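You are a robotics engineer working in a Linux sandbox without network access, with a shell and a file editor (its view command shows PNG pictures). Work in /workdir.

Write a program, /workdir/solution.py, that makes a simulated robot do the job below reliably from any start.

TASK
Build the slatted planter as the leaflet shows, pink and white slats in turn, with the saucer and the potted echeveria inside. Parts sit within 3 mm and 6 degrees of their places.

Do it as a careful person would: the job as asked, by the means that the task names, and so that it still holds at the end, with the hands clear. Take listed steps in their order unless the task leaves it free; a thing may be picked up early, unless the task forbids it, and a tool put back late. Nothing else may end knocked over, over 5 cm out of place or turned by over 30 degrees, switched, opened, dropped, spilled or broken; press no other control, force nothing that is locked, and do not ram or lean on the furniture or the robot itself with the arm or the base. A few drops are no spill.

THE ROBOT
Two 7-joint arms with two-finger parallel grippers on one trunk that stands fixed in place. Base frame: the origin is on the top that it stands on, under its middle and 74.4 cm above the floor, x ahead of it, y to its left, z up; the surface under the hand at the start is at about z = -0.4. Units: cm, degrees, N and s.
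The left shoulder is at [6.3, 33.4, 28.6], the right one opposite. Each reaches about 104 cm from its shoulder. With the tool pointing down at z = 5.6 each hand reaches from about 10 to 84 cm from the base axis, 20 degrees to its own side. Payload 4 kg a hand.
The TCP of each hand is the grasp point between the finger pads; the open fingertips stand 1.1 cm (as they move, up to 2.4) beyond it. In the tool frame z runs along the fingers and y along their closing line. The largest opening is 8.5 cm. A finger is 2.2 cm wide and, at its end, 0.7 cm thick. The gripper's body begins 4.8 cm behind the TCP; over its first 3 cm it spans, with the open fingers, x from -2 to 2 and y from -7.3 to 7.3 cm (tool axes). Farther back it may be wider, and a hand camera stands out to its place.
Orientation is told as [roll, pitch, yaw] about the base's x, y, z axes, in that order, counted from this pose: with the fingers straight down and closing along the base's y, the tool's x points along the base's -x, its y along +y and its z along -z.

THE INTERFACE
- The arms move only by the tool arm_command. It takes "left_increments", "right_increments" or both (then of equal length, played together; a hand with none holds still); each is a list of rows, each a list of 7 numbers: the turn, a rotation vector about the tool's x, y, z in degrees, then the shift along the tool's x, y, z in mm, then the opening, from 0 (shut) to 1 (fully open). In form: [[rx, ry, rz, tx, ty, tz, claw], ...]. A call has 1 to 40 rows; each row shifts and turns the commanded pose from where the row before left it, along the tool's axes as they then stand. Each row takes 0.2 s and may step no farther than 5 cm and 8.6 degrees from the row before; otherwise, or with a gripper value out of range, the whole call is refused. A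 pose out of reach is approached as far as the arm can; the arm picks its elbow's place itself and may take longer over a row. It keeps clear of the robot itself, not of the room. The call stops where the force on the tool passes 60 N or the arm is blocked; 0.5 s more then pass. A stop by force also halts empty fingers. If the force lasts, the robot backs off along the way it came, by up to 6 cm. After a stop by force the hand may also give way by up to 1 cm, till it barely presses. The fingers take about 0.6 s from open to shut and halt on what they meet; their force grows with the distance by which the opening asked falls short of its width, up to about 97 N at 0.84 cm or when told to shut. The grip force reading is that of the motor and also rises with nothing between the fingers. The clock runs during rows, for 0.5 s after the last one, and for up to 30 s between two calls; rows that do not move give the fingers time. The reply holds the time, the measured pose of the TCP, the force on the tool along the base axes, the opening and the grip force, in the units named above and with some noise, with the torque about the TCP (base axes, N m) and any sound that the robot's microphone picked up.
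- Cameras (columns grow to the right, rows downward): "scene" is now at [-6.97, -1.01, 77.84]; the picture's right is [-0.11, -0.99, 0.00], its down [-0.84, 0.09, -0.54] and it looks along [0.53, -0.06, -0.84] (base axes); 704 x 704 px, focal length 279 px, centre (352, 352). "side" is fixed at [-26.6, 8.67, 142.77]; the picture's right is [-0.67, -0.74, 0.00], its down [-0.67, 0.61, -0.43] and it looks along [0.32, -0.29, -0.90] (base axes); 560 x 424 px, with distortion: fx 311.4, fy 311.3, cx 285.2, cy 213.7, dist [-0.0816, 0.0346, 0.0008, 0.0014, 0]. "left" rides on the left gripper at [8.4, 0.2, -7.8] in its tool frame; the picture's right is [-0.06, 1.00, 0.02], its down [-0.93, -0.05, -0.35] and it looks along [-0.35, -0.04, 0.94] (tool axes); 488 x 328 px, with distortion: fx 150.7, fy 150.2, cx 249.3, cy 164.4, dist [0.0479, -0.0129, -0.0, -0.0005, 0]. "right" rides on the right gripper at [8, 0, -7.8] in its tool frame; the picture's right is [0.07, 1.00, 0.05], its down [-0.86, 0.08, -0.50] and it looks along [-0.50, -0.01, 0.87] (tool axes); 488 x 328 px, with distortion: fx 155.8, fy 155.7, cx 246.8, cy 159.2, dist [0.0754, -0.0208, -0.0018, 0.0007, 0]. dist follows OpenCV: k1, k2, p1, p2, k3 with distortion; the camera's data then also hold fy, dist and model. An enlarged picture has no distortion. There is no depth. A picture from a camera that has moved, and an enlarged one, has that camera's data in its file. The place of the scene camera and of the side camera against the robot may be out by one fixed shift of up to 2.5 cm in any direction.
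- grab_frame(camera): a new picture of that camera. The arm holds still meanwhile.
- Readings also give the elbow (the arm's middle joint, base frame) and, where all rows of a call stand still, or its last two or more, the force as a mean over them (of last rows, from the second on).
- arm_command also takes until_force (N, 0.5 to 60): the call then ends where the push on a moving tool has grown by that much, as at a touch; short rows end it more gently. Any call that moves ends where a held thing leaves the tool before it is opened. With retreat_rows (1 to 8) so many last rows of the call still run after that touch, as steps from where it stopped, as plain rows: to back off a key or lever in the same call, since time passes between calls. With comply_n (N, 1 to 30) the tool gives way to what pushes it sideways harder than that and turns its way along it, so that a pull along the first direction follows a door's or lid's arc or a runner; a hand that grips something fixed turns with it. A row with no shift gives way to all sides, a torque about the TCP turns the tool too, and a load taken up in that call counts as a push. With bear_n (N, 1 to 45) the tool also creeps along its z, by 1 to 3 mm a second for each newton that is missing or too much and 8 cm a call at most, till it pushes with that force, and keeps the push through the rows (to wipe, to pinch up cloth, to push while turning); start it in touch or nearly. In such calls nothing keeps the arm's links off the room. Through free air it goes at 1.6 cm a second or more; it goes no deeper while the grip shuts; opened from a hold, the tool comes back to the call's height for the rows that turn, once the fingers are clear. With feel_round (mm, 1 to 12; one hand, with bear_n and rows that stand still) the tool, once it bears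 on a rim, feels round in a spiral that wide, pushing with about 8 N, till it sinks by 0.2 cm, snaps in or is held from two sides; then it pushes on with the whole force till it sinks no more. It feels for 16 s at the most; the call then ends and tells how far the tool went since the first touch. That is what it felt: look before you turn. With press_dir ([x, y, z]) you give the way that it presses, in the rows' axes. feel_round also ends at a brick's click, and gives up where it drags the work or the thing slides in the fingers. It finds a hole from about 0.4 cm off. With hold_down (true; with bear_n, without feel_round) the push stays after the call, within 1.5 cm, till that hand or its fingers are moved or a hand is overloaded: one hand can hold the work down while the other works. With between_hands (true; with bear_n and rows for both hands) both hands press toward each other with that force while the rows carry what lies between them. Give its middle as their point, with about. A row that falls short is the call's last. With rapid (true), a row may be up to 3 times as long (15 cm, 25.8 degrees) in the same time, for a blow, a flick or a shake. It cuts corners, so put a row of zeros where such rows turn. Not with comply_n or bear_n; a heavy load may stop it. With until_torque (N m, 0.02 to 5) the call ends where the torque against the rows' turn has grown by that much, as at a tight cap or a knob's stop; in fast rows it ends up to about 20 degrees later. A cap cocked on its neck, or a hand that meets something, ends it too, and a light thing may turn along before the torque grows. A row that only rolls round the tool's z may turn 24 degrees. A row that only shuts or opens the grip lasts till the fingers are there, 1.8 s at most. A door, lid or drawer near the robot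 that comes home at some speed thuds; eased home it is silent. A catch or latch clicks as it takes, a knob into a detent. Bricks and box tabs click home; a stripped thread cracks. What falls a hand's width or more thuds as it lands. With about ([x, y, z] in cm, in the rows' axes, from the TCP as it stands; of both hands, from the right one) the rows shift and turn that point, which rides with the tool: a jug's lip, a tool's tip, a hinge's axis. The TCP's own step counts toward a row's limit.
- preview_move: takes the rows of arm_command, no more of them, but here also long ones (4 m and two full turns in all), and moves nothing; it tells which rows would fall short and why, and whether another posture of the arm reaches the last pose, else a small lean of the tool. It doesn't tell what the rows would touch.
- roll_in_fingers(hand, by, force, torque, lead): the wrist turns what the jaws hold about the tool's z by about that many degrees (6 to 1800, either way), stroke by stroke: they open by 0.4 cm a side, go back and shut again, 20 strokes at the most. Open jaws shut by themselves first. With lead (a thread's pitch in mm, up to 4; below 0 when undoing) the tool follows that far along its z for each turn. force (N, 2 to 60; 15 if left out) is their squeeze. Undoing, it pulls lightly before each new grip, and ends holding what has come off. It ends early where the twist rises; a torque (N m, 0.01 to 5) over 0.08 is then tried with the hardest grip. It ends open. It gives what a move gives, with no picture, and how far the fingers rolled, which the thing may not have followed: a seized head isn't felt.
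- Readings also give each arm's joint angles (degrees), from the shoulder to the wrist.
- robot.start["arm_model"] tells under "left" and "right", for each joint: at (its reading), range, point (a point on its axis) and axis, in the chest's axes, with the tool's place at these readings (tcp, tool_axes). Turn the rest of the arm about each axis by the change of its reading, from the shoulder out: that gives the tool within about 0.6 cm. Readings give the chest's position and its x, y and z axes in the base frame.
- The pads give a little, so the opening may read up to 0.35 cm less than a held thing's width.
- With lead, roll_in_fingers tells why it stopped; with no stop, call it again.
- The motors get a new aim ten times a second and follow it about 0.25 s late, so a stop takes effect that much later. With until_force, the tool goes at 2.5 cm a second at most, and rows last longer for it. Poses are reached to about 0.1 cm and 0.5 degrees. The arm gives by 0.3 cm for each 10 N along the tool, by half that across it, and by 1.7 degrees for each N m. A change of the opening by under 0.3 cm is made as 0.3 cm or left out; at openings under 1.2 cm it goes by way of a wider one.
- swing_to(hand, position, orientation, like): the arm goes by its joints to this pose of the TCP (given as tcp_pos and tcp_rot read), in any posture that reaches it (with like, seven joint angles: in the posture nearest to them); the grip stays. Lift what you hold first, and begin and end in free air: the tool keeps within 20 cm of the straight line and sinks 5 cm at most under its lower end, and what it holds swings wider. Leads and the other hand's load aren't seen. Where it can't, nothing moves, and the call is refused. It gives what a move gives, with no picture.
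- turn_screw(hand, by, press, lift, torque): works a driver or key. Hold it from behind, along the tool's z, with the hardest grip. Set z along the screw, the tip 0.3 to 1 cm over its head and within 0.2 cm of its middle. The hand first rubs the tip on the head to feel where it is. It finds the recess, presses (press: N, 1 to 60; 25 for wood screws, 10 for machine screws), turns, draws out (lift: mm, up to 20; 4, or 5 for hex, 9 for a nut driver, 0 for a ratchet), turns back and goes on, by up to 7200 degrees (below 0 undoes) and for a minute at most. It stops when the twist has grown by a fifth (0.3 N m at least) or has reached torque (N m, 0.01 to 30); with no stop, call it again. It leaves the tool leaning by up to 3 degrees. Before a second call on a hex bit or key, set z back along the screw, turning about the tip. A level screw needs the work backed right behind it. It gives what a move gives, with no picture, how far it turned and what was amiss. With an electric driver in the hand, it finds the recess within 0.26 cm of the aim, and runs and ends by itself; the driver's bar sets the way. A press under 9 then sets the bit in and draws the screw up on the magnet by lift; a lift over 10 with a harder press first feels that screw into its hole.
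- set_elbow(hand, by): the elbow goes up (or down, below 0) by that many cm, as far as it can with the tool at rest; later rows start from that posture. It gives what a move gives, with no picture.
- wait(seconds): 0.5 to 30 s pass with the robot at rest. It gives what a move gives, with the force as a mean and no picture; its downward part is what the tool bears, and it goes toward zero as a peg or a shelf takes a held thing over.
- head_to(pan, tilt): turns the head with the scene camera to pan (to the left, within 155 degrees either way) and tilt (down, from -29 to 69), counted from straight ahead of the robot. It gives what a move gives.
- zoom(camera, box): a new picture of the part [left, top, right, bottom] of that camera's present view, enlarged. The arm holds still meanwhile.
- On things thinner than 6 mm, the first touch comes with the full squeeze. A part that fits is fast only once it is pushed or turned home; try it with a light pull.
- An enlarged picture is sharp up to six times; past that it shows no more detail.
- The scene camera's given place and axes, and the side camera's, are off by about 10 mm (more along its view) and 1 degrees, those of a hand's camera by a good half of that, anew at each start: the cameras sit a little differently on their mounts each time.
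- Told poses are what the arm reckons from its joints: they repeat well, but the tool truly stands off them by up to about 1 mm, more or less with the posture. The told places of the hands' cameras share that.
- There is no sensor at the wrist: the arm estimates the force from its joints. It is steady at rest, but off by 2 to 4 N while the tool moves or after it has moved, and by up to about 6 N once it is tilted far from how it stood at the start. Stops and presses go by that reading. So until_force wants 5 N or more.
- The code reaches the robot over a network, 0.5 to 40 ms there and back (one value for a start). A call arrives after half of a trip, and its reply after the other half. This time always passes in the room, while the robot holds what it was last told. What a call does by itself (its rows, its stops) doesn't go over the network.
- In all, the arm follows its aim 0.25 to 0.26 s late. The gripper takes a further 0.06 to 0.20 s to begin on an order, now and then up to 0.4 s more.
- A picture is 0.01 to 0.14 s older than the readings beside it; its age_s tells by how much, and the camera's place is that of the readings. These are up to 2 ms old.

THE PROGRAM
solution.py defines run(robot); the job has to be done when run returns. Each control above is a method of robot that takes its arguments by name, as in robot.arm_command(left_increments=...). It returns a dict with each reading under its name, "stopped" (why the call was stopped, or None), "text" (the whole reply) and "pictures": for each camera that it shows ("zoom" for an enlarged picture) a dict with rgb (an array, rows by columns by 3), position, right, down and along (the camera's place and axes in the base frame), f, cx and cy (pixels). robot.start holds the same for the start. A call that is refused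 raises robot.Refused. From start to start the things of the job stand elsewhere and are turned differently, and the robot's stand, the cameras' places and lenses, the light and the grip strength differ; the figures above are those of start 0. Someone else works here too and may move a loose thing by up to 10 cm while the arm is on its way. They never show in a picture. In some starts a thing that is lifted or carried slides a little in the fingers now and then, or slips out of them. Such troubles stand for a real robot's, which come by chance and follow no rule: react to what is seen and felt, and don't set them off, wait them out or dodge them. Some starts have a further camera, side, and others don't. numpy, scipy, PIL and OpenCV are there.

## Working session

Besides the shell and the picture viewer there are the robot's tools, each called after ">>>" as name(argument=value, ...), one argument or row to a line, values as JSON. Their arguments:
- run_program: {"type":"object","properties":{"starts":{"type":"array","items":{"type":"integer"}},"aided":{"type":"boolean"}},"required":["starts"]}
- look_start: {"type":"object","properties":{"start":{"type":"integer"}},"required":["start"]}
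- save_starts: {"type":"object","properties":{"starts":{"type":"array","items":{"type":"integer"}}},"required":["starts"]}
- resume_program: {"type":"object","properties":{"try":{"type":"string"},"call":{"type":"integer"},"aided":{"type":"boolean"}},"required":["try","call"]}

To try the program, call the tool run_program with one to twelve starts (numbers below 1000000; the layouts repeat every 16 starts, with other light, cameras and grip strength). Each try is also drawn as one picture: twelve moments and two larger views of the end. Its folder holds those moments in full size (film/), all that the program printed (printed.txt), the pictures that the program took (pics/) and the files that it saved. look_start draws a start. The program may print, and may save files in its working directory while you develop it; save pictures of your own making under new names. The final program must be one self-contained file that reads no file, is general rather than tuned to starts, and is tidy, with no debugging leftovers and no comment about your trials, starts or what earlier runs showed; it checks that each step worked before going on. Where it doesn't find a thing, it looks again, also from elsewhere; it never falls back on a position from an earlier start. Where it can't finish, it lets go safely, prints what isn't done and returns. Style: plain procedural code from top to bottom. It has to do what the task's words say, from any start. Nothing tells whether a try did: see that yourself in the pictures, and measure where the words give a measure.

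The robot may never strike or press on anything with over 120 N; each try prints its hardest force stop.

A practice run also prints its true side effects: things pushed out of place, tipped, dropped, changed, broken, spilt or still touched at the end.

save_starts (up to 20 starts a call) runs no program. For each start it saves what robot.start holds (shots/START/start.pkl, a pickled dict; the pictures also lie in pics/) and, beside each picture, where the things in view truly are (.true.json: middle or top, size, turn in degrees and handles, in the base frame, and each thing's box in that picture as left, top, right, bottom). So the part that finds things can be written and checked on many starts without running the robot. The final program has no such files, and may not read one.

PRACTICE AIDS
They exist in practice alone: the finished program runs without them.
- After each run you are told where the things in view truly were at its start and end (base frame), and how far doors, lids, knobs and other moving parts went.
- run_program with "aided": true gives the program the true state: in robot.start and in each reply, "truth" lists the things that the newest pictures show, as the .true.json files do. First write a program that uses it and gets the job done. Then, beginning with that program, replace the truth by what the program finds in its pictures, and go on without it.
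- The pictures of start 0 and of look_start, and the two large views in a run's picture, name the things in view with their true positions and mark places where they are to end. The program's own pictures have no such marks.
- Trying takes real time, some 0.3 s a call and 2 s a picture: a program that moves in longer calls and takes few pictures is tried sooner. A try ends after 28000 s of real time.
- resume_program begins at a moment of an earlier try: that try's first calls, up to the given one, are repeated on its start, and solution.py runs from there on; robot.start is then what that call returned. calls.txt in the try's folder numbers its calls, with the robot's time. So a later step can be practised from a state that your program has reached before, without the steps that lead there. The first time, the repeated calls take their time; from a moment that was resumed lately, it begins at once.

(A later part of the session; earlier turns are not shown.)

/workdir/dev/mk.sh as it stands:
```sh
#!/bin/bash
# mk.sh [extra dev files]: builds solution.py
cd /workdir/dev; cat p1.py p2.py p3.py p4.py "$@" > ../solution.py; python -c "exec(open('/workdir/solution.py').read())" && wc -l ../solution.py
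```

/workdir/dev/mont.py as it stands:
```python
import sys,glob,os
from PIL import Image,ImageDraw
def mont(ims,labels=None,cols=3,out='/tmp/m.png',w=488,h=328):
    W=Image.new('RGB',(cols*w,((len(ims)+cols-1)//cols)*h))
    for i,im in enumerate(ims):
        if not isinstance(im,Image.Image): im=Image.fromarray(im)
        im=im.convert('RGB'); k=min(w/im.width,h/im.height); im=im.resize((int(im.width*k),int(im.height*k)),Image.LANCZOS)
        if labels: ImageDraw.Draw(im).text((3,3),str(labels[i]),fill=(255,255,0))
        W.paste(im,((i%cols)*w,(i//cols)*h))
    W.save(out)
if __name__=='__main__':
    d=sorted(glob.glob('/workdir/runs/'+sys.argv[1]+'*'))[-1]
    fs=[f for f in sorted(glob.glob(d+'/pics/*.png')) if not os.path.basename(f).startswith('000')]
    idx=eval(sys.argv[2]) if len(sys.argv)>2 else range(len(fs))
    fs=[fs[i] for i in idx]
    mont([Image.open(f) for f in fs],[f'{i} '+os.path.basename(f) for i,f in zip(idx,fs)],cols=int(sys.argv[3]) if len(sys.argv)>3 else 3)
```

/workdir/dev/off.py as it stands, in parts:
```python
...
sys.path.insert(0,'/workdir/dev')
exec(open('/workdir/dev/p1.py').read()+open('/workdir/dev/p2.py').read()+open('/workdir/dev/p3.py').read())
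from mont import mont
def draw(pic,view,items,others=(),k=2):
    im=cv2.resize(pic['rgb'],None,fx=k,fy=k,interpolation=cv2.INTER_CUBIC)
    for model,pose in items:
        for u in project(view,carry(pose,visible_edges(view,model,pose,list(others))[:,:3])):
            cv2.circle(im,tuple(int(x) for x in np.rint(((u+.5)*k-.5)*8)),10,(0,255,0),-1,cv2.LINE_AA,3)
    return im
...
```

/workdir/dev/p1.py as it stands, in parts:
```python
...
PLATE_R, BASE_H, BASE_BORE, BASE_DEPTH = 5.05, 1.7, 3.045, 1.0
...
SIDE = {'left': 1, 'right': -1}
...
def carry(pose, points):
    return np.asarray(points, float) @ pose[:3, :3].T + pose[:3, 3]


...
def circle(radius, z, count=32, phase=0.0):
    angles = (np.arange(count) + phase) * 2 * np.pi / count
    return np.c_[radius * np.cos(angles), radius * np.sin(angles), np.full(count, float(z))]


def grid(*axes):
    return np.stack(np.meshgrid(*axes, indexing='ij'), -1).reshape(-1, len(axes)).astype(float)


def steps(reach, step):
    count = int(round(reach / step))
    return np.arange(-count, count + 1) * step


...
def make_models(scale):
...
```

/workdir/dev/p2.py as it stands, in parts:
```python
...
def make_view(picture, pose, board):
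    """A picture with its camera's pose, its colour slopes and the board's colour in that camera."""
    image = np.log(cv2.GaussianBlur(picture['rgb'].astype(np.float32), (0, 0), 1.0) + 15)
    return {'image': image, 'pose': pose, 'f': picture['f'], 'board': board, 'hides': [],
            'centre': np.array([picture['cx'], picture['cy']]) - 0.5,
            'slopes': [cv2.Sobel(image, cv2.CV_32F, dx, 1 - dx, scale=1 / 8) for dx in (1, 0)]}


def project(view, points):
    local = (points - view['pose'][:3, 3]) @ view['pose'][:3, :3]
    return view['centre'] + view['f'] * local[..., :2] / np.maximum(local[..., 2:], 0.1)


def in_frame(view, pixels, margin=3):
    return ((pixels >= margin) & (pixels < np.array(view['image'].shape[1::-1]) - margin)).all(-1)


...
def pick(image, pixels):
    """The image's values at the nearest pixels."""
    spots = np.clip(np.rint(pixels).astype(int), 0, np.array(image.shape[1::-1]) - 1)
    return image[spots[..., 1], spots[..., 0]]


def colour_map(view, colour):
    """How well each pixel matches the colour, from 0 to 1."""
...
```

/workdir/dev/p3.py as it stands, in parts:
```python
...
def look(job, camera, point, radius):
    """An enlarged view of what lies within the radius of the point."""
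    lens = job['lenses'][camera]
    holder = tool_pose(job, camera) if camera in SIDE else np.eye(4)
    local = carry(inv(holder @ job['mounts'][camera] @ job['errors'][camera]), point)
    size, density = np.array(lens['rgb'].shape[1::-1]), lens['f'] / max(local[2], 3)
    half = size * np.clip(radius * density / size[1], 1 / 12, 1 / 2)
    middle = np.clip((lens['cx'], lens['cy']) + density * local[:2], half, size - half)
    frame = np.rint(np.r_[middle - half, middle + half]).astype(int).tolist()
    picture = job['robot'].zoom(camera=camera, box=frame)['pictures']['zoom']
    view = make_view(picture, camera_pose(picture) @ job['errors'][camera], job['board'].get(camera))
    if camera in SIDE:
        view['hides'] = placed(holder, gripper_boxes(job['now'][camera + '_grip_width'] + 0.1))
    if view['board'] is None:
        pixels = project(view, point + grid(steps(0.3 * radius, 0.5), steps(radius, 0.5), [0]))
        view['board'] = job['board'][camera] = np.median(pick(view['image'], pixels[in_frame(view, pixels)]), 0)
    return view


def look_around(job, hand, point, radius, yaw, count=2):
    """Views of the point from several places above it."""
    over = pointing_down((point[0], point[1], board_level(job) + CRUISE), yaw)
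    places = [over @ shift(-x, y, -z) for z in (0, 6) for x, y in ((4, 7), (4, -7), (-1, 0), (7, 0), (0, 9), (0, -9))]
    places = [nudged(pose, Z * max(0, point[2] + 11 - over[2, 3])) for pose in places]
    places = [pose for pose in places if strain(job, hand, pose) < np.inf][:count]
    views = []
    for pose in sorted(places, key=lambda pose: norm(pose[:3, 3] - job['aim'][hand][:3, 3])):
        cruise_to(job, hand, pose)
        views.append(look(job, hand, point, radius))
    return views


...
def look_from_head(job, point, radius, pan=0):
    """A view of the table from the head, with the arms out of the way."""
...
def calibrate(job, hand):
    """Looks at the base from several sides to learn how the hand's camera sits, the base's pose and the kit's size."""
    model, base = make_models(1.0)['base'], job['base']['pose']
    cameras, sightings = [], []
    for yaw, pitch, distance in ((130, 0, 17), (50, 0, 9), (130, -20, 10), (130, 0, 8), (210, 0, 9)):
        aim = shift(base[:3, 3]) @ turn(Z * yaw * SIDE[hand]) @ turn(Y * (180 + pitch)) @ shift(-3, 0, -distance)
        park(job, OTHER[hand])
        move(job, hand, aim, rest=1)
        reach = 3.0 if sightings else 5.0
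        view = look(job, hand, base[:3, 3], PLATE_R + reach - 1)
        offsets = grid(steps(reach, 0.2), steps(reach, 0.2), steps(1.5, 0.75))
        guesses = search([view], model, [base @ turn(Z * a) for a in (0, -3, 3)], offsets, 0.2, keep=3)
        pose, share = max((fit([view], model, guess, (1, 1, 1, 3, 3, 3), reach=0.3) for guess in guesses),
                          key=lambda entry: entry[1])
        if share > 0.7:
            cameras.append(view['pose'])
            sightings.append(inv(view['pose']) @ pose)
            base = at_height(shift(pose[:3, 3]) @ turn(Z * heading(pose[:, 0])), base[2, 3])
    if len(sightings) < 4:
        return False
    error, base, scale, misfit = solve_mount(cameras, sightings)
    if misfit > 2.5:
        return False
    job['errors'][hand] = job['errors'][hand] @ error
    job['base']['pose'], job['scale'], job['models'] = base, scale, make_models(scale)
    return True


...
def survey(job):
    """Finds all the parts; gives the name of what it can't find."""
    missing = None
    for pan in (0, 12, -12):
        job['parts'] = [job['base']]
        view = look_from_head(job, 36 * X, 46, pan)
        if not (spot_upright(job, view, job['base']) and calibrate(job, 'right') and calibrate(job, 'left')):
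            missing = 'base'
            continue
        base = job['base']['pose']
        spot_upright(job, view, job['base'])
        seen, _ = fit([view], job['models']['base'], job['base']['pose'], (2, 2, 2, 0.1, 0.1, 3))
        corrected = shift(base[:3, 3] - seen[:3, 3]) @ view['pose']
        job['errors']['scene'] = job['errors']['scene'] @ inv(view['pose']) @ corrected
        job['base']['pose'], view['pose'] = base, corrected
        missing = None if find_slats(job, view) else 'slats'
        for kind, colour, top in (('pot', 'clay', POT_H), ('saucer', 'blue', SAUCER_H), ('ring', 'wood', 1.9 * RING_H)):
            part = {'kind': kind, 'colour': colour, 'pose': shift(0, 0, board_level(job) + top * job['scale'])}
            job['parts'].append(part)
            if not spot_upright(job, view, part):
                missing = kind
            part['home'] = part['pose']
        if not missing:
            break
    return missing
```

```bash
cd /workdir; sed -i "s#+open('/workdir/dev/p3.py').read())#+open('/workdir/dev/p3.py').read()+open('/workdir/dev/p4.py').read())#" dev/off.py
cat >> dev/off.py <<'E'
np.set_printoptions(precision=2,suppress=True,linewidth=200)
def rundir(a):
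    return sorted(glob.glob('/workdir/runs/'+(a if '_' in a else '*_start'+a)))[-1]
def load(a): return pickle.load(open(rundir(a)+'/log.pkl','rb'))
def viewof(l):
    v=make_view(l['pic'],l['pose'],l['board']); v['hides']=l['hides']; return v
def jobof(l):
    P=[dict(p) for p in l['parts']]
    return dict(scale=l['scale'],models=make_models(l['scale']),parts=P,base=P[0],aim=dict(l['tool']),arms={h:(np.array([6,33.3*SIDE[h],28.6]),42.1,31.4,30.9) for h in SIDE})
E
cat > dev/v.py <<'E'
# v.py START|RUNDIR "ids" [cols] [colour] : views with their best fit -> /tmp/m.png   (view id = the vN in trace minus 1)
exec(open('/workdir/dev/off.py').read())
L=load(sys.argv[1]); ims=[];lb=[]
for i in eval(sys.argv[2]):
    l=L[i]; M=make_models(l['scale']); v=viewof(l); best={}
    for k,p,s in l['fits']:
        if s>best.get(k,(0,0))[1]: best[k]=(p,s)
    ims.append(draw(l['pic'],v,[(M[k],p) for k,(p,s) in best.items()])); lb.append('%d %s %s %s'%(i,l['cam'],l['by'][-2:],{k:round(float(s),2) for k,(p,s) in best.items()}))
    if len(sys.argv)>4: ims.append((colour_map(v,sys.argv[4])*255).astype(np.uint8)); lb.append('')
mont(ims,lb,cols=int(sys.argv[3]) if len(sys.argv)>3 else 3)
E
python dev/v.py 0 "[58,59,60]" 4 white; python - <<'E'
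exec(open('/workdir/dev/off.py').read())
L=load('0')
for i in (6,7,11,13,58,59,60):
    v=viewof(L[i]); m=np.median(v['image'].reshape(-1,3),0); print(i,L[i]['cam'],v['board'],m, pick(v['image'],project(v,np.array([26.78,23.97,4.23]))))
E
```

```text
6 left [5.17 5.17 5.04] [5.03 5.13 5.12] [5.1  5.2  5.23]
7 left [5.17 5.17 5.04] [5.09 5.2  5.16] [4.9  4.73 4.63]
11 left [5.17 5.17 5.04] [4.85 4.95 4.97] [5.39 5.41 5.35]
13 right [5.   5.05 4.95] [4.88 4.94 4.93] [5.42 5.21 4.91]
58 left [5.17 5.17 5.04] [5.   5.1  5.12] [5.43 5.48 5.46]
59 left [5.17 5.17 5.04] [4.93 5.03 5.06] [5.38 5.41 5.37]
60 left [5.17 5.17 5.04] [4.88 4.98 4.98] [5.45 5.47 5.43]
```

View /tmp/m.png

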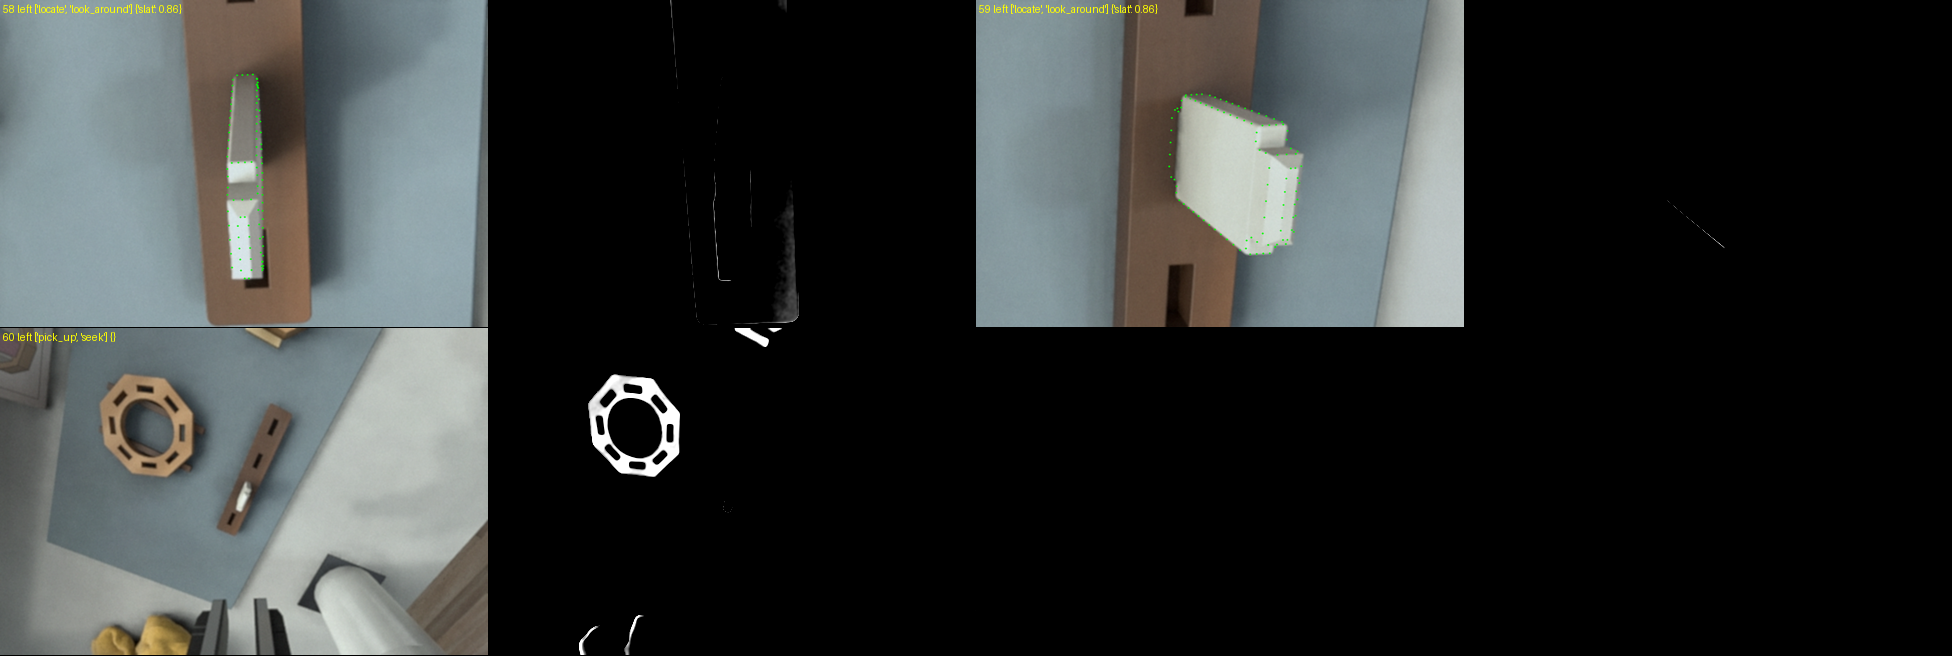

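```bash
cd /workdir; python - <<'E'
s=open('dev/p3.py').read()
a=s.index("    if view['board'] is None:"); b=s.index("def look_around")
s=s[:a]+'''    return view


def learn_board(job, camera, view, points):
    """Notes the board's colour in this camera, which all other colours are measured against."""
    pixels = project(view, points)
    view['board'] = job['board'][camera] = np.median(pick(view['image'], pixels[in_frame(view, pixels)]), 0)


'''+s[b:]
s=s.replace('''            cameras.append(view['pose'])
''','''            if not sightings:
                learn_board(job, hand, view, carry(pose, circle(PLATE_R + 3, -BASE_H, 96)))
            cameras.append(view['pose'])
''')
s=s.replace('''        view = look_from_head(job, 36 * X, 46, pan)
''','''        view = look_from_head(job, 36 * X, 46, pan)
        learn_board(job, 'scene', view, 35 * X + grid(steps(12, 0.5), steps(32, 0.5), [0]))
''')
open('dev/p3.py','w').write(s)
E
dev/mk.sh hook.py
```

```text
1385 ../solution.py
```

>>> run_program(
  starts=[0,2,4,5,6,7,8,9],
  aided=true,
)

```text
start 0: the program ran to its end; ended at 447 s after 371 calls; force stops 0; side effects: none; picture: runs/011_start0/film.png
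truly, at the start (base frame, cm): pink slat middle [26.5, 15.9, 4.3], turned 88.0 degrees; white slat middle [25.4, -14.2, 4.3], turned 88.0 degrees; pink slat middle [26.9, 28.0, 4.3], turned 88.0 degrees; white slat middle [26.8, 24.0, 4.3], turned 88.0 degrees; pink slat middle [25.1, -22.3, 4.3], turned 88.0 degrees; white slat middle [25.3, -18.2, 4.3], turned 88.0 degrees; pink slat middle [26.7, 20.0, 4.3], turned 88.0 degrees; white slat middle [25.6, -10.2, 4.3], turned 88.0 degrees; top ring middle [39.6, 21.5, 1.9], turned -119.0 degrees; drip saucer middle [34.9, -14.4, 1.6], turned 69.0 degrees; potted echeveria middle [32.6, -27.4, 5.7], turned 143.0 degrees; planter leaflet middle [61.6, 3.0, 12.9], turned -91.0 degrees; planter project board middle [34.6, 2.5, 0.8], turned -92.0 degrees; planter base middle [30.8, 2.7, 1.4], turned -92.0 degrees; yellow t-shirt middle [29.1, 58.4, 3.1], its own corners (two of the hem, then the upper outer ends) [[23.0, 56.2, -0.2], [28.2, 60.7, -0.2], [39.6, 56.9, -0.2], [31.4, 54.4, -0.3]], the middle of its top edge [30.6, 56.2, 7.3], 17% lying open
truly, at the end (base frame, cm): pink slat middle [31.0, 6.6, 4.6], turned 178.0 degrees; white slat middle [28.1, 0.0, 4.6], turned 133.0 degrees; pink slat middle [34.8, 2.6, 4.6], turned 89.0 degrees; white slat middle [33.7, 5.4, 4.6], turned 133.0 degrees; pink slat middle [27.0, 2.8, 4.6], turned 88.0 degrees; white slat middle [28.2, 5.6, 4.6], turned 43.0 degrees; pink slat middle [30.8, -1.2, 4.6], turned 178.0 degrees; white slat middle [33.6, -0.1, 4.6], turned 43.0 degrees; top ring middle [30.9, 2.7, 7.5], turned -137.0 degrees; drip saucer middle [30.9, 2.7, 2.2], turned 97.0 degrees; potted echeveria middle [30.9, 2.8, 6.7], turned -174.0 degrees; yellow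 t-shirt middle [29.1, 58.4, 3.1], its own corners (two of the hem, then the upper outer ends) [[23.0, 56.2, -0.2], [28.2, 60.7, -0.2], [39.6, 56.9, -0.2], [31.4, 54.4, -0.3]], the middle of its top edge [30.6, 56.2, 7.3], 17% lying open
The planter is built.

start 2: the program ran to its end; ended at 263 s after 204 calls; force stops 0; side effects: none; picture: runs/011_start2/film.png
truly, at the start (base frame, cm): pink slat middle [23.8, 20.7, 4.3], turned -86.0 degrees; white slat middle [22.9, 32.4, 4.3], turned 94.0 degrees; pink slat middle [23.2, 28.5, 4.3], turned 94.0 degrees; white slat middle [26.0, -8.6, 4.3], turned -86.0 degrees; pink slat middle [25.7, -4.7, 4.3], turned 94.0 degrees; white slat middle [26.3, -12.5, 4.3], turned 94.0 degrees; pink slat middle [23.5, 24.6, 4.3], turned 94.0 degrees; white slat middle [26.6, -16.4, 4.3], turned 94.0 degrees; top ring middle [35.3, 28.7, 1.9], turned -71.0 degrees; drip saucer middle [44.2, 12.0, 1.6], turned 30.0 degrees; potted echeveria middle [36.9, -19.4, 5.6], turned 82.0 degrees; brush pot middle [41.4, 65.6, 4.5], turned -17.0 degrees; planter base middle [29.4, 8.4, 1.4], turned -86.0 degrees; planter project board middle [33.1, 8.7, 0.9], turned -86.0 degrees; planter leaflet middle [60.0, 9.3, 13.0], turned -87.0 degrees; yellow t-shirt middle [21.3, 63.6, 3.2], its own corners (two of the hem, then the upper outer ends) [[15.5, 60.6, -0.1], [20.2, 65.7, -0.1], [32.0, 63.3, -0.1], [24.0, 59.8, -0.2]], the middle of its top edge [23.1, 61.5, 7.4], 17% lying open
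truly, at the end (base frame, cm): pink slat middle [23.8, 20.7, 4.3], turned -86.0 degrees; white slat middle [22.9, 32.4, 4.3], turned 94.0 degrees; pink slat middle [23.2, 28.5, 4.3], turned 94.0 degrees; white slat middle [26.0, -8.6, 4.3], turned -86.0 degrees; pink slat middle [25.7, -4.7, 4.3], turned 94.0 degrees; white slat middle [26.3, -12.5, 4.3], turned 94.0 degrees; pink slat middle [23.5, 24.6, 4.3], turned 94.0 degrees; white slat middle [26.6, -16.4, 4.3], turned 94.0 degrees; top ring middle [35.3, 28.7, 1.9], turned -71.0 degrees; drip saucer middle [29.5, 8.3, 2.3], turned 35.0 degrees; potted echeveria middle [36.9, -19.4, 5.6], turned 82.0 degrees; yellow t-shirt middle [21.3, 63.6, 3.2], its own corners (two of the hem, then the upper outer ends) [[15.5, 60.6, -0.1], [20.2, 65.7, -0.1], [32.0, 63.3, -0.1], [24.0, 59.8, -0.2]], the middle of its top edge [23.1, 61.5, 7.4], 17% lying open; brush pot middle [41.4, 65.6, 4.5], turned -17.0 degrees; clear tub middle [-2.1, 58.9, 6.3], turned -49.0 degrees
Not done; still to be built in: pink slat, pink slat, pink slat, pink slat, white slat, white slat, white slat, white slat, top ring, potted echeveria.

start 4: the program ran to its end; ended at 568 s after 422 calls; force stops 0; side effects: none; picture: runs/011_start4/film.png
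truly, at the start (base frame, cm): pink slat middle [26.5, 33.3, 4.2], turned 92.0 degrees; white slat middle [26.9, 25.2, 4.2], turned 92.0 degrees; pink slat middle [28.6, -13.6, 4.2], turned -88.0 degrees; white slat middle [26.7, 29.3, 4.2], turned -88.0 degrees; pink slat middle [28.7, -17.7, 4.2], turned 92.0 degrees; white slat middle [27.1, 21.1, 4.2], turned 92.0 degrees; pink slat middle [28.4, -9.5, 4.2], turned 92.0 degrees; white slat middle [28.2, -5.5, 4.2], turned 92.0 degrees; top ring middle [37.0, 27.8, 1.7], turned -157.0 degrees; drip saucer middle [49.8, -3.4, 1.4], turned -86.0 degrees; potted echeveria middle [39.2, -20.6, 5.5], turned -122.0 degrees; planter leaflet middle [63.4, 10.2, 12.7], turned -88.0 degrees; planter base middle [32.5, 8.0, 1.2], turned -88.0 degrees; planter project board middle [36.4, 8.2, 0.6], turned -88.0 degrees
truly, at the end (base frame, cm): pink slat middle [28.4, 8.0, 4.5], turned 91.0 degrees; white slat middle [29.6, 5.2, 4.5], turned 135.0 degrees; pink slat middle [32.4, 11.9, 4.5], turned 0.0 degrees; white slat middle [29.6, 10.8, 4.5], turned 44.0 degrees; pink slat middle [32.4, 4.0, 4.5], turned 0.0 degrees; white slat middle [35.2, 10.8, 4.5], turned 135.0 degrees; pink slat middle [36.4, 8.0, 4.5], turned 91.0 degrees; white slat middle [35.2, 5.2, 4.5], turned 46.0 degrees; top ring middle [32.4, 8.0, 7.4], turned -180.0 degrees; drip saucer middle [32.4, 8.0, 2.1], turned 34.0 degrees; potted echeveria middle [32.4, 7.9, 6.6], turned -76.0 degrees; yellow t-shirt middle [26.4, 63.5, 2.9], its own corners (two of the hem, then the upper outer ends) [[20.5, 60.7, -0.4], [25.4, 65.7, -0.4], [37.0, 62.8, -0.4], [29.0, 59.6, -0.5]], the middle of its top edge [28.1, 61.3, 7.1], 17% lying open; cactus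 middle [61.5, 56.1, 7.5], turned -128.0 degrees
The pink slat slipped out of the fingers.
The planter is built.

start 5: the program ran to its end; ended at 495 s after 448 calls; force stops 0; side effects: none; picture: runs/011_start5/film.png
truly, at the start (base frame, cm): pink slat middle [25.1, -22.4, 4.0], turned -99.0 degrees; white slat middle [31.4, 18.2, 4.0], turned 81.0 degrees; pink slat middle [30.2, 10.5, 4.0], turned -99.0 degrees; white slat middle [30.8, 14.3, 4.0], turned -99.0 degrees; pink slat middle [25.7, -18.5, 4.0], turned 81.0 degrees; white slat middle [24.5, -26.2, 4.0], turned 81.0 degrees; pink slat middle [29.6, 6.6, 4.0], turned -99.0 degrees; white slat middle [23.9, -30.1, 4.0], turned 81.0 degrees; top ring middle [41.1, 10.3, 1.6], turned -71.0 degrees; drip saucer middle [45.4, -24.5, 1.3], turned 114.0 degrees; potted echeveria middle [31.1, -34.3, 5.3], turned 7.0 degrees; cactus middle [57.3, -56.8, 7.5], turned 69.0 degrees; planter leaflet middle [62.9, -11.4, 12.7], turned -99.0 degrees; planter project board middle [35.9, -7.2, 0.5], turned -99.0 degrees; planter base middle [32.2, -6.7, 1.1], turned -99.0 degrees; cactus middle [70.1, 20.4, 7.5], turned -157.0 degrees
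truly, at the end (base frame, cm): pink slat middle [28.3, -6.2, 4.3], turned -99.0 degrees; white slat middle [29.0, -9.0, 4.3], turned 126.0 degrees; pink slat middle [32.7, -3.0, 4.3], turned -9.0 degrees; white slat middle [35.2, -4.6, 4.3], turned -54.0 degrees; pink slat middle [31.5, -10.5, 4.3], turned -9.0 degrees; white slat middle [29.8, -3.7, 4.3], turned 36.0 degrees; pink slat middle [35.8, -7.4, 4.3], turned -99.0 degrees; white slat middle [23.8, -30.0, 4.0], turned 81.0 degrees; top ring middle [41.0, 10.3, 1.6], turned -71.0 degrees; drip saucer middle [32.1, -6.8, 1.9], turned 120.0 degrees; potted echeveria middle [31.1, -34.3, 5.3], turned 7.0 degrees; yellow t-shirt middle [37.0, 48.9, 2.9], its own corners (two of the hem, then the upper outer ends) [[30.7, 47.4, -0.4], [36.4, 51.3, -0.4], [47.3, 46.2, -0.4], [38.8, 44.6, -0.5]], the middle of its top edge [38.2, 46.5, 7.1], 17% lying open; cactus middle [57.3, -56.8, 7.5], turned 69.0 degrees; clear tub middle [60.9, 44.1, 6.0], turned 37.0 degrees
Not done; still to be built in: white slat, top ring, potted echeveria.

start 6: the program ran to its end; ended at 264 s after 136 calls; force stops 0; side effects: none; picture: runs/011_start6/film.png
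truly, at the start (base frame, cm): pink slat middle [33.3, 27.3, 3.8], turned -103.0 degrees; white slat middle [35.1, 35.1, 3.8], turned -103.0 degrees; pink slat middle [24.0, -13.2, 3.8], turned -103.0 degrees; white slat middle [32.4, 23.5, 3.8], turned 77.0 degrees; pink slat middle [26.6, -1.7, 3.8], turned 77.0 degrees; white slat middle [34.2, 31.2, 3.8], turned 77.0 degrees; pink slat middle [24.8, -9.4, 3.8], turned 77.0 degrees; white slat middle [25.7, -5.5, 3.8], turned 77.0 degrees; top ring middle [46.6, 25.2, 1.3], turned 74.0 degrees; drip saucer middle [35.9, -3.2, 1.0], turned 59.0 degrees; potted echeveria middle [29.7, -17.5, 5.1], turned 38.0 degrees; planter base middle [34.1, 9.8, 0.8], turned -103.0 degrees; planter project board middle [37.8, 9.0, 0.3], turned -103.0 degrees; planter leaflet middle [64.4, 4.6, 12.4], turned -102.0 degrees
truly, at the end (base frame, cm): pink slat middle [33.3, 27.3, 3.8], turned -102.0 degrees; white slat middle [35.1, 35.1, 3.8], turned -103.0 degrees; pink slat middle [24.0, -13.2, 3.8], turned -103.0 degrees; white slat middle [32.4, 23.5, 3.8], turned 77.0 degrees; pink slat middle [26.6, -1.7, 3.8], turned 77.0 degrees; white slat middle [34.2, 31.2, 3.8], turned 77.0 degrees; pink slat middle [24.8, -9.4, 3.8], turned 77.0 degrees; white slat middle [25.7, -5.5, 3.8], turned 77.0 degrees; top ring middle [46.6, 25.2, 1.3], turned 74.0 degrees; drip saucer middle [34.2, 9.9, 1.7], turned 61.0 degrees; potted echeveria middle [29.7, -17.5, 5.1], turned 38.0 degrees; brush pot middle [16.1, 63.0, 3.9], turned -104.0 degrees; yellow t-shirt middle [42.9, 64.9, 2.6], its own corners (two of the hem, then the upper outer ends) [[36.5, 63.8, -0.7], [42.5, 67.3, -0.7], [53.0, 61.5, -0.7], [44.4, 60.5, -0.8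]], the middle of its top edge [43.9, 62.4, 6.8], 17% lying open
The pink slat slipped out of the fingers.
Not done; still to be built in: pink slat, pink slat, pink slat, pink slat, white slat, white slat, white slat, white slat, top ring, potted echeveria.

start 7: the program ran to its end; ended at 672 s after 506 calls; force stops 0; side effects: none; picture: runs/011_start7/film.png
truly, at the start (base frame, cm): pink slat middle [21.4, 23.1, 4.4], turned 100.0 degrees; white slat middle [22.8, 14.9, 4.4], turned 100.0 degrees; pink slat middle [22.1, 19.0, 4.4], turned 100.0 degrees; white slat middle [23.5, 10.8, 4.4], turned 100.0 degrees; pink slat middle [30.1, -28.4, 4.4], turned -80.0 degrees; white slat middle [28.0, -16.1, 4.4], turned -80.0 degrees; pink slat middle [29.4, -24.3, 4.4], turned 100.0 degrees; white slat middle [28.7, -20.2, 4.4], turned 100.0 degrees; top ring middle [34.7, 18.3, 1.8], turned -101.0 degrees; drip saucer middle [47.1, -3.6, 1.5], turned -68.0 degrees; potted echeveria middle [41.9, -28.8, 5.8], turned -48.0 degrees; planter leaflet middle [61.5, 3.4, 12.8], turned -80.0 degrees; planter project board middle [34.6, -1.1, 0.7], turned -80.0 degrees; planter base middle [30.6, -1.8, 1.3], turned -80.0 degrees
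truly, at the end (base frame, cm): pink slat middle [34.6, -1.2, 4.7], turned 100.0 degrees; white slat middle [32.9, 1.4, 4.7], turned 145.0 degrees; pink slat middle [29.9, 2.1, 4.7], turned -170.0 degrees; white slat middle [28.2, -5.3, 4.7], turned 145.0 degrees; pink slat middle [31.3, -6.0, 4.7], turned -170.0 degrees; white slat middle [27.2, 0.4, 4.7], turned -125.0 degrees; pink slat middle [26.6, -2.7, 4.7], turned 100.0 degrees; white slat middle [33.9, -4.3, 4.7], turned 55.0 degrees; top ring middle [30.6, -2.0, 7.7], turned -125.0 degrees; drip saucer middle [30.5, -2.2, 2.2], turned -71.0 degrees; potted echeveria middle [30.6, -1.8, 6.9], turned 41.0 degrees; cactus middle [38.8, 58.7, 7.6], turned 117.0 degrees; yellow t-shirt middle [17.8, 52.4, 3.0], its own corners (two of the hem, then the upper outer ends) [[12.3, 49.0, -0.4], [16.5, 54.5, -0.4], [28.4, 53.1, -0.4], [20.8, 49.0, -0.4]], the middle of its top edge [19.7, 50.5, 7.2], 17% lying open
The planter is built.

start 8: the program ran to its end; ended at 511 s after 387 calls; force stops 0; side effects: none; picture: runs/011_start8/film.png
truly, at the start (base frame, cm): pink slat middle [23.7, 16.9, 4.4], turned 91.0 degrees; white slat middle [24.6, -22.8, 4.4], turned 91.0 degrees; pink slat middle [23.5, 25.3, 4.4], turned -89.0 degrees; white slat middle [24.5, -18.6, 4.4], turned 91.0 degrees; pink slat middle [24.4, -14.4, 4.4], turned 91.0 degrees; white slat middle [23.6, 21.1, 4.4], turned -89.0 degrees; pink slat middle [23.8, 12.8, 4.4], turned 91.0 degrees; white slat middle [24.7, -26.9, 4.4], turned 91.0 degrees; top ring middle [38.2, 19.2, 1.9], turned -115.0 degrees; drip saucer middle [31.5, -12.4, 1.6], turned -108.0 degrees; potted echeveria middle [33.4, -21.4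, 5.8], turned -122.0 degrees; planter leaflet middle [60.2, -2.6, 12.8], turned -89.0 degrees; cactus middle [61.9, 33.3, 7.6], turned 1.0 degrees; planter project board middle [33.0, -0.6, 0.8], turned -89.0 degrees; planter base middle [29.1, -0.7, 1.4], turned -89.0 degrees; brush pot middle [52.6, 55.3, 4.3], turned 147.0 degrees
truly, at the end (base frame, cm): pink slat middle [33.3, -0.5, 4.7], turned 91.0 degrees; white slat middle [26.4, -3.6, 4.7], turned 136.0 degrees; pink slat middle [29.3, -4.7, 4.7], turned -179.0 degrees; white slat middle [32.1, -3.4, 4.7], turned 46.0 degrees; pink slat middle [25.1, -0.7, 4.7], turned 92.0 degrees; white slat middle [26.2, 2.2, 4.7], turned -134.0 degrees; pink slat middle [29.1, 3.5, 4.7], turned -179.0 degrees; white slat middle [32.0, 2.3, 4.7], turned 136.0 degrees; top ring middle [29.2, -0.6, 7.8], turned -134.0 degrees; drip saucer middle [29.2, -0.5, 2.2], turned -106.0 degrees; potted echeveria middle [29.1, -0.5, 6.9], turned -105.0 degrees; yellow t-shirt middle [24.2, 54.8, 3.1], its own corners (two of the hem, then the upper outer ends) [[18.3, 52.2, -0.3], [23.2, 57.0, -0.3], [34.8, 54.0, -0.3], [26.7, 50.9, -0.3]], the middle of its top edge [25.8, 52.7, 7.2], 17% lying open; brush pot middle [52.6, 55.3, 4.3], turned 147.0 degrees; cactus middle [7.6, 56.5, 7.6], turned -1.0 degrees
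The planter is built.

start 9: the program ran to its end; ended at 578 s after 430 calls; force stops 0; side effects: none; picture: runs/011_start9/film.png
truly, at the start (base frame, cm): pink slat middle [20.9, 24.0, 4.4], turned 101.0 degrees; white slat middle [22.3, 16.3, 4.4], turned 101.0 degrees; pink slat middle [21.6, 20.1, 4.4], turned 101.0 degrees; white slat middle [28.5, -16.6, 4.4], turned 101.0 degrees; pink slat middle [27.8, -12.8, 4.4], turned 101.0 degrees; white slat middle [23.0, 12.4, 4.4], turned -79.0 degrees; pink slat middle [29.2, -20.5, 4.4], turned -79.0 degrees; white slat middle [29.9, -24.3, 4.4], turned 101.0 degrees; top ring middle [35.3, 19.9, 2.0], turned -58.0 degrees; drip saucer middle [42.4, -0.8, 1.7], turned 169.0 degrees; potted echeveria middle [48.3, -23.0, 5.7], turned -116.0 degrees; planter leaflet middle [60.1, 6.6, 13.1], turned -80.0 degrees; planter project board middle [33.7, 1.4, 0.9], turned -79.0 degrees; planter base middle [30.0, 0.7, 1.5], turned -79.0 degrees; cactus middle [70.8, -26.0, 7.8], turned -131.0 degrees
truly, at the end (base frame, cm): pink slat middle [33.8, 1.4, 4.7], turned 101.0 degrees; white slat middle [32.2, 3.8, 4.7], turned 146.0 degrees; pink slat middle [29.3, 4.4, 4.7], turned -169.0 degrees; white slat middle [33.2, -1.5, 4.7], turned 56.0 degrees; pink slat middle [26.3, -0.1, 4.7], turned 101.0 degrees; white slat middle [27.9, -2.5, 4.7], turned -34.0 degrees; pink slat middle [30.7, -3.1, 4.7], turned -169.0 degrees; white slat middle [26.9, 2.8, 4.7], turned 56.0 degrees; top ring middle [30.0, 0.6, 7.5], turned -79.0 degrees; drip saucer middle [30.2, 0.7, 2.3], turned -165.0 degrees; potted echeveria middle [30.0, 0.6, 6.7], turned -76.0 degrees; yellow t-shirt middle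 [16.0, 54.6, 3.3], its own corners (two of the hem, then the upper outer ends) [[10.5, 51.1, -0.1], [14.6, 56.7, -0.1], [26.6, 55.5, -0.1], [19.1, 51.2, -0.1]], the middle of its top edge [17.9, 52.8, 7.5], 17% lying open; brush pot middle [48.9, 56.0, 4.5], turned -176.0 degrees
The planter is built.
```

```bash
cd /workdir; for s in 2 5 7 9 8 4; do echo "== $s"; grep "FAILED\|REFUSED\|-> None\|False" runs/011_start$s/trace.txt | grep -v "survey\|grip(" | tr -s ' ' | cut -c1-290 | head -3; done; echo; grep -A14 "> seek" runs/011_start6/trace.txt | tr -s ' ' | cut -c1-170 | head -12; echo;  grep -A16 "> seek" runs/011_start4/trace.txt | tr -s ' ' | cut -c1-170 | head -18
```

```text
== 2
 142.2 v26 close_on right slat/pink@[23.17 28.52 4.33] -> False 
 152.3 v29 close_on right slat/pink@[23.17 28.54 4.4 ] -> False 
 162.2 v32 close_on right slat/pink@[23.18 28.55 4.38] -> False 
== 5
 147.5 v37 spot_upright pot/clay@[ 31. -34.46 8.15] -> False 
 345.2 v88 spot_upright pot/clay@[ 30.95 -34.45 8.15] -> False 
 350.4 v89 close_on left slat/white@[ 23.77 -30.05 4.05] -> False 
== 7
 259.0 v52 close_on right slat/pink@[21.35 23.16 4.45] -> False 
 617.0 v129 set_aside right pot/clay@[30.62 -1.96 17.69] -> None 
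== 9
 113.8 v19 close_on right saucer/blue@[42.4 -0.86 2.66] -> False 
 135.1 v23 spot_upright pot/clay@[ 48.44 -23.2 8.56] -> False 
 143.8 v24 close_on left saucer/blue@[42.39 -0.87 2.7 ] -> False 
== 8
 215.3 v44 close_on right slat/pink@[23.47 25.33 4.46] -> False 
== 4
 94.2 v19 spot_upright pot/clay@[ 39.53 -20.67 8.57] -> False 
 244.2 v55 spot_upright pot/clay@[ 39.33 -20.65 8.57] -> False 
 255.6 v56 MOVE FAILED left [ 28.4 -9.55 15.84 -129.6 124.7 0.15] at [ 28.36 -9.47 15.08 129.38 -124.94 -0.22] [36.3, 39.3, -42.2, 92.1, 29.2, 60.1, 1.0] stopped in row 5 (left hand): the held thing left the tool; the commanded pose is now the ["left joints allow a turn about the tool's z 

 139.8 v28 > seek slat/pink@[33.25 27.38 11.2 ]
 143.9 v29 loose_patches slat/pink@[33.25 27.38 11.2 ] -> [1] 
 148.0 v32 match slat/pink@[33.25 27.38 11.2 ] -> ([32.64 28.2 3.92 30.82 -4.05 70.71] 0.31) cpu12
 148.0 v32 identify slat/pink@[33.25 27.38 11.2 ] -> False cpu12
 165.1 v33 loose_patches slat/pink@[33.25 27.38 11.2 ] -> [2] 
 169.8 v36 match slat/pink@[33.25 27.38 11.2 ] -> ([ 33.42 27.75 2.7 40.41 32.04 -96.66] 0.34) cpu13
 169.8 v36 identify slat/pink@[33.25 27.38 11.2 ] -> False cpu13
 188.3 v39 match slat/pink@[33.25 27.38 11.2 ] -> ([ 61.08 3.06 2. 32.49 -37.15 45.42] 0.23) cpu14
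 188.3 v39 identify slat/pink@[33.25 27.38 11.2 ] -> False cpu15
 205.5 v40 loose_patches slat/pink@[33.25 27.38 11.2 ] -> [1] 
 209.7 v43 match slat/pink@[33.25 27.38 11.2 ] -> ([ 32.36 27.62 3.79 41.62 -21.82 71.64] 0.33) cpu12
 209.7 v43 identify slat/pink@[33.25 27.38 11.2 ] -> False cpu13

 257.9 v56 > seek slat/pink@[28.31 -9.55 11.74]
 266.5 v57 loose_patches slat/pink@[28.31 -9.55 11.74] -> [1] 
 270.8 v60 match slat/pink@[28.31 -9.55 11.74] -> ([ 29.45 -14.2 2.08 88.97 6.18 6.1 ] 0.66) cpu16
 270.8 v60 identify slat/pink@[28.31 -9.55 11.74] -> True cpu16
 270.8 v60 seek slat/pink@[28.31 -9.55 11.74] -> True cpu16
 270.8 v60 choose_grip slat/pink@[ 29.45 -14.21 2.08] -> (7.92 right grip([ -0. 2.4 1.7 69.3 -69.3 69.3] w2.59 o4.2 False)) 
 290.8 v62 match slat/pink@[ 29.45 -14.21 2.08] -> ([ 29.46 -14.21 2.02 89.29 6.13 6.36] 0.73) 
 290.8 v63 match pot/clay@[ 39.33 -20.65 8.57] -> ([ 39.48 -20.64 8.57 -0.01 -0.01 0.08] 0.91) 
 290.8 v63 match pot/clay@[ 39.33 -20.65 8.57] -> ([ 42.12 -22.94 8.57 0.01 0. 0.02] 0.39) 
 290.8 v63 match pot/clay@[ 39.33 -20.65 8.57] -> ([ 34.5 -19. 8.57 0. 0. 0. ] 0.00) 
 290.8 v63 match pot/clay@[ 39.33 -20.65 8.57] -> ([ 29. -11.5 8.57 0. 0. 0. ] 0.00) 
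 290.8 v63 match pot/clay@[ 39.33 -20.65 8.57] -> ([ 47.5 -20.5 8.57 0. 0. 0. ] 0.00) 
 290.8 v63 spot_upright pot/clay@[ 39.33 -20.65 8.57] -> True 
 290.8 v63 choose_grip slat/pink@[ 29.46 -14.21 2.02] -> (8.06 right grip([ -0. 2.4 1.7 69.3 -69.3 69.3] w2.59 o4.2 False)) 
 299.8 v64 close_on right slat/pink@[ 29.46 -14.21 2.02] -> True 
 299.8 v64 > hand_over right slat/pink@[ 29.46 -14.2 2.02]
 307.7 v64 carry_to right slat/pink@[ 29.46 -14.2 2.02] -> True 
```

```bash
cd /workdir; cat > dev/v.py <<'E'
# v.py "START:ids START:ids" [cols] [colour] : views with their best fit -> /tmp/m.png   (view id = the vN in trace minus 1)
exec(open('/workdir/dev/off.py').read())
ims=[];lb=[]
for a in sys.argv[1].split():
  r,ids=a.split(':'); L=load(r)
  for i in eval('['+ids+']'):
    l=L[i]; M=make_models(l['scale']); v=viewof(l); best={}
    for k,p,s in l['fits']:
        if s>best.get(k,(0,0))[1]: best[k]=(p,s)
    ims.append(draw(l['pic'],v,[(M[k],p) for k,(p,s) in best.items()])); lb.append('%s:%d %s %s %s'%(r,i,l['cam'],l['by'][-2:],{k:round(float(s),2) for k,(p,s) in best.items()}))
    if len(sys.argv)>3: ims.append((colour_map(v,sys.argv[3])*255).astype(np.uint8)); lb.append('')
mont(ims,lb,cols=int(sys.argv[2]) if len(sys.argv)>2 else 3,w=400,h=269)
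E
python dev/v.py "2:25 5:88 9:18,22,23 6:28,29,30,31 5:36 4:65,66" 4; python - <<'E'
exec(open('/workdir/dev/off.py').read())
for r,i in (('2',25),('5',88),('9',18),('9',23),('7',51),('8',43)): print(r,[round(f[2],2) for f in load(r)[i]['fits']])
E
grep -B12 "set_aside right.*None" runs/011_start7/trace.txt | tr -s ' ' | cut -c1-170 | tail -7; grep " 13[4-9]\.\| 14[0-2]\." runs/011_start2/calls.txt | cut -c1-200
```

```text
2 [np.float64(0.72), np.float64(0.85)]
5 [np.float64(0.71), np.float64(0.83)]
9 [np.float64(0.84), np.float64(0.88)]
9 [np.float64(0.83), np.float64(0.93)]
7 [np.float64(0.72), np.float64(0.99)]
8 [np.float64(0.92), np.float64(0.93)]
 593.6 v127 held True change [-0.02 -0.01 -0. -0.04 -0.05 -0.04] shares [0.87 0.9 0.9 0.9 ] w 5.6 15.6 TRUE-EST [-0.07 -0.07 -0.21] tilt 0
 594.6 v128 held True change [ 0. -0.05 0. -0.01 -0.03 -0.02] shares [0.83 0.87 0.86 0.87] w 5.6 15.8 TRUE-EST [-0.03 -0.04 -0.18] tilt 0
 594.6 v129 planter True [-0.09 -0.12 0.27] [0.62 0.62]
 605.9 v129 lower_into right -> 0.22 
 608.4 v129 > set_aside right pot/clay@[30.62 -1.96 17.69]
 610.9 v129 carry_to right pot/clay@[30.62 -1.96 17.69] -> True 
 617.0 v129 set_aside right pot/clay@[30.62 -1.96 17.69] -> None 
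71 135.7 s arm_command
72 135.7 s zoom
73 137.1 s arm_command
74 137.1 s zoom
75 138.6 s arm_command
76 139.5 s arm_command
77 139.5 s zoom
78 140.3 s arm_command
79 142.2 s arm_command
```

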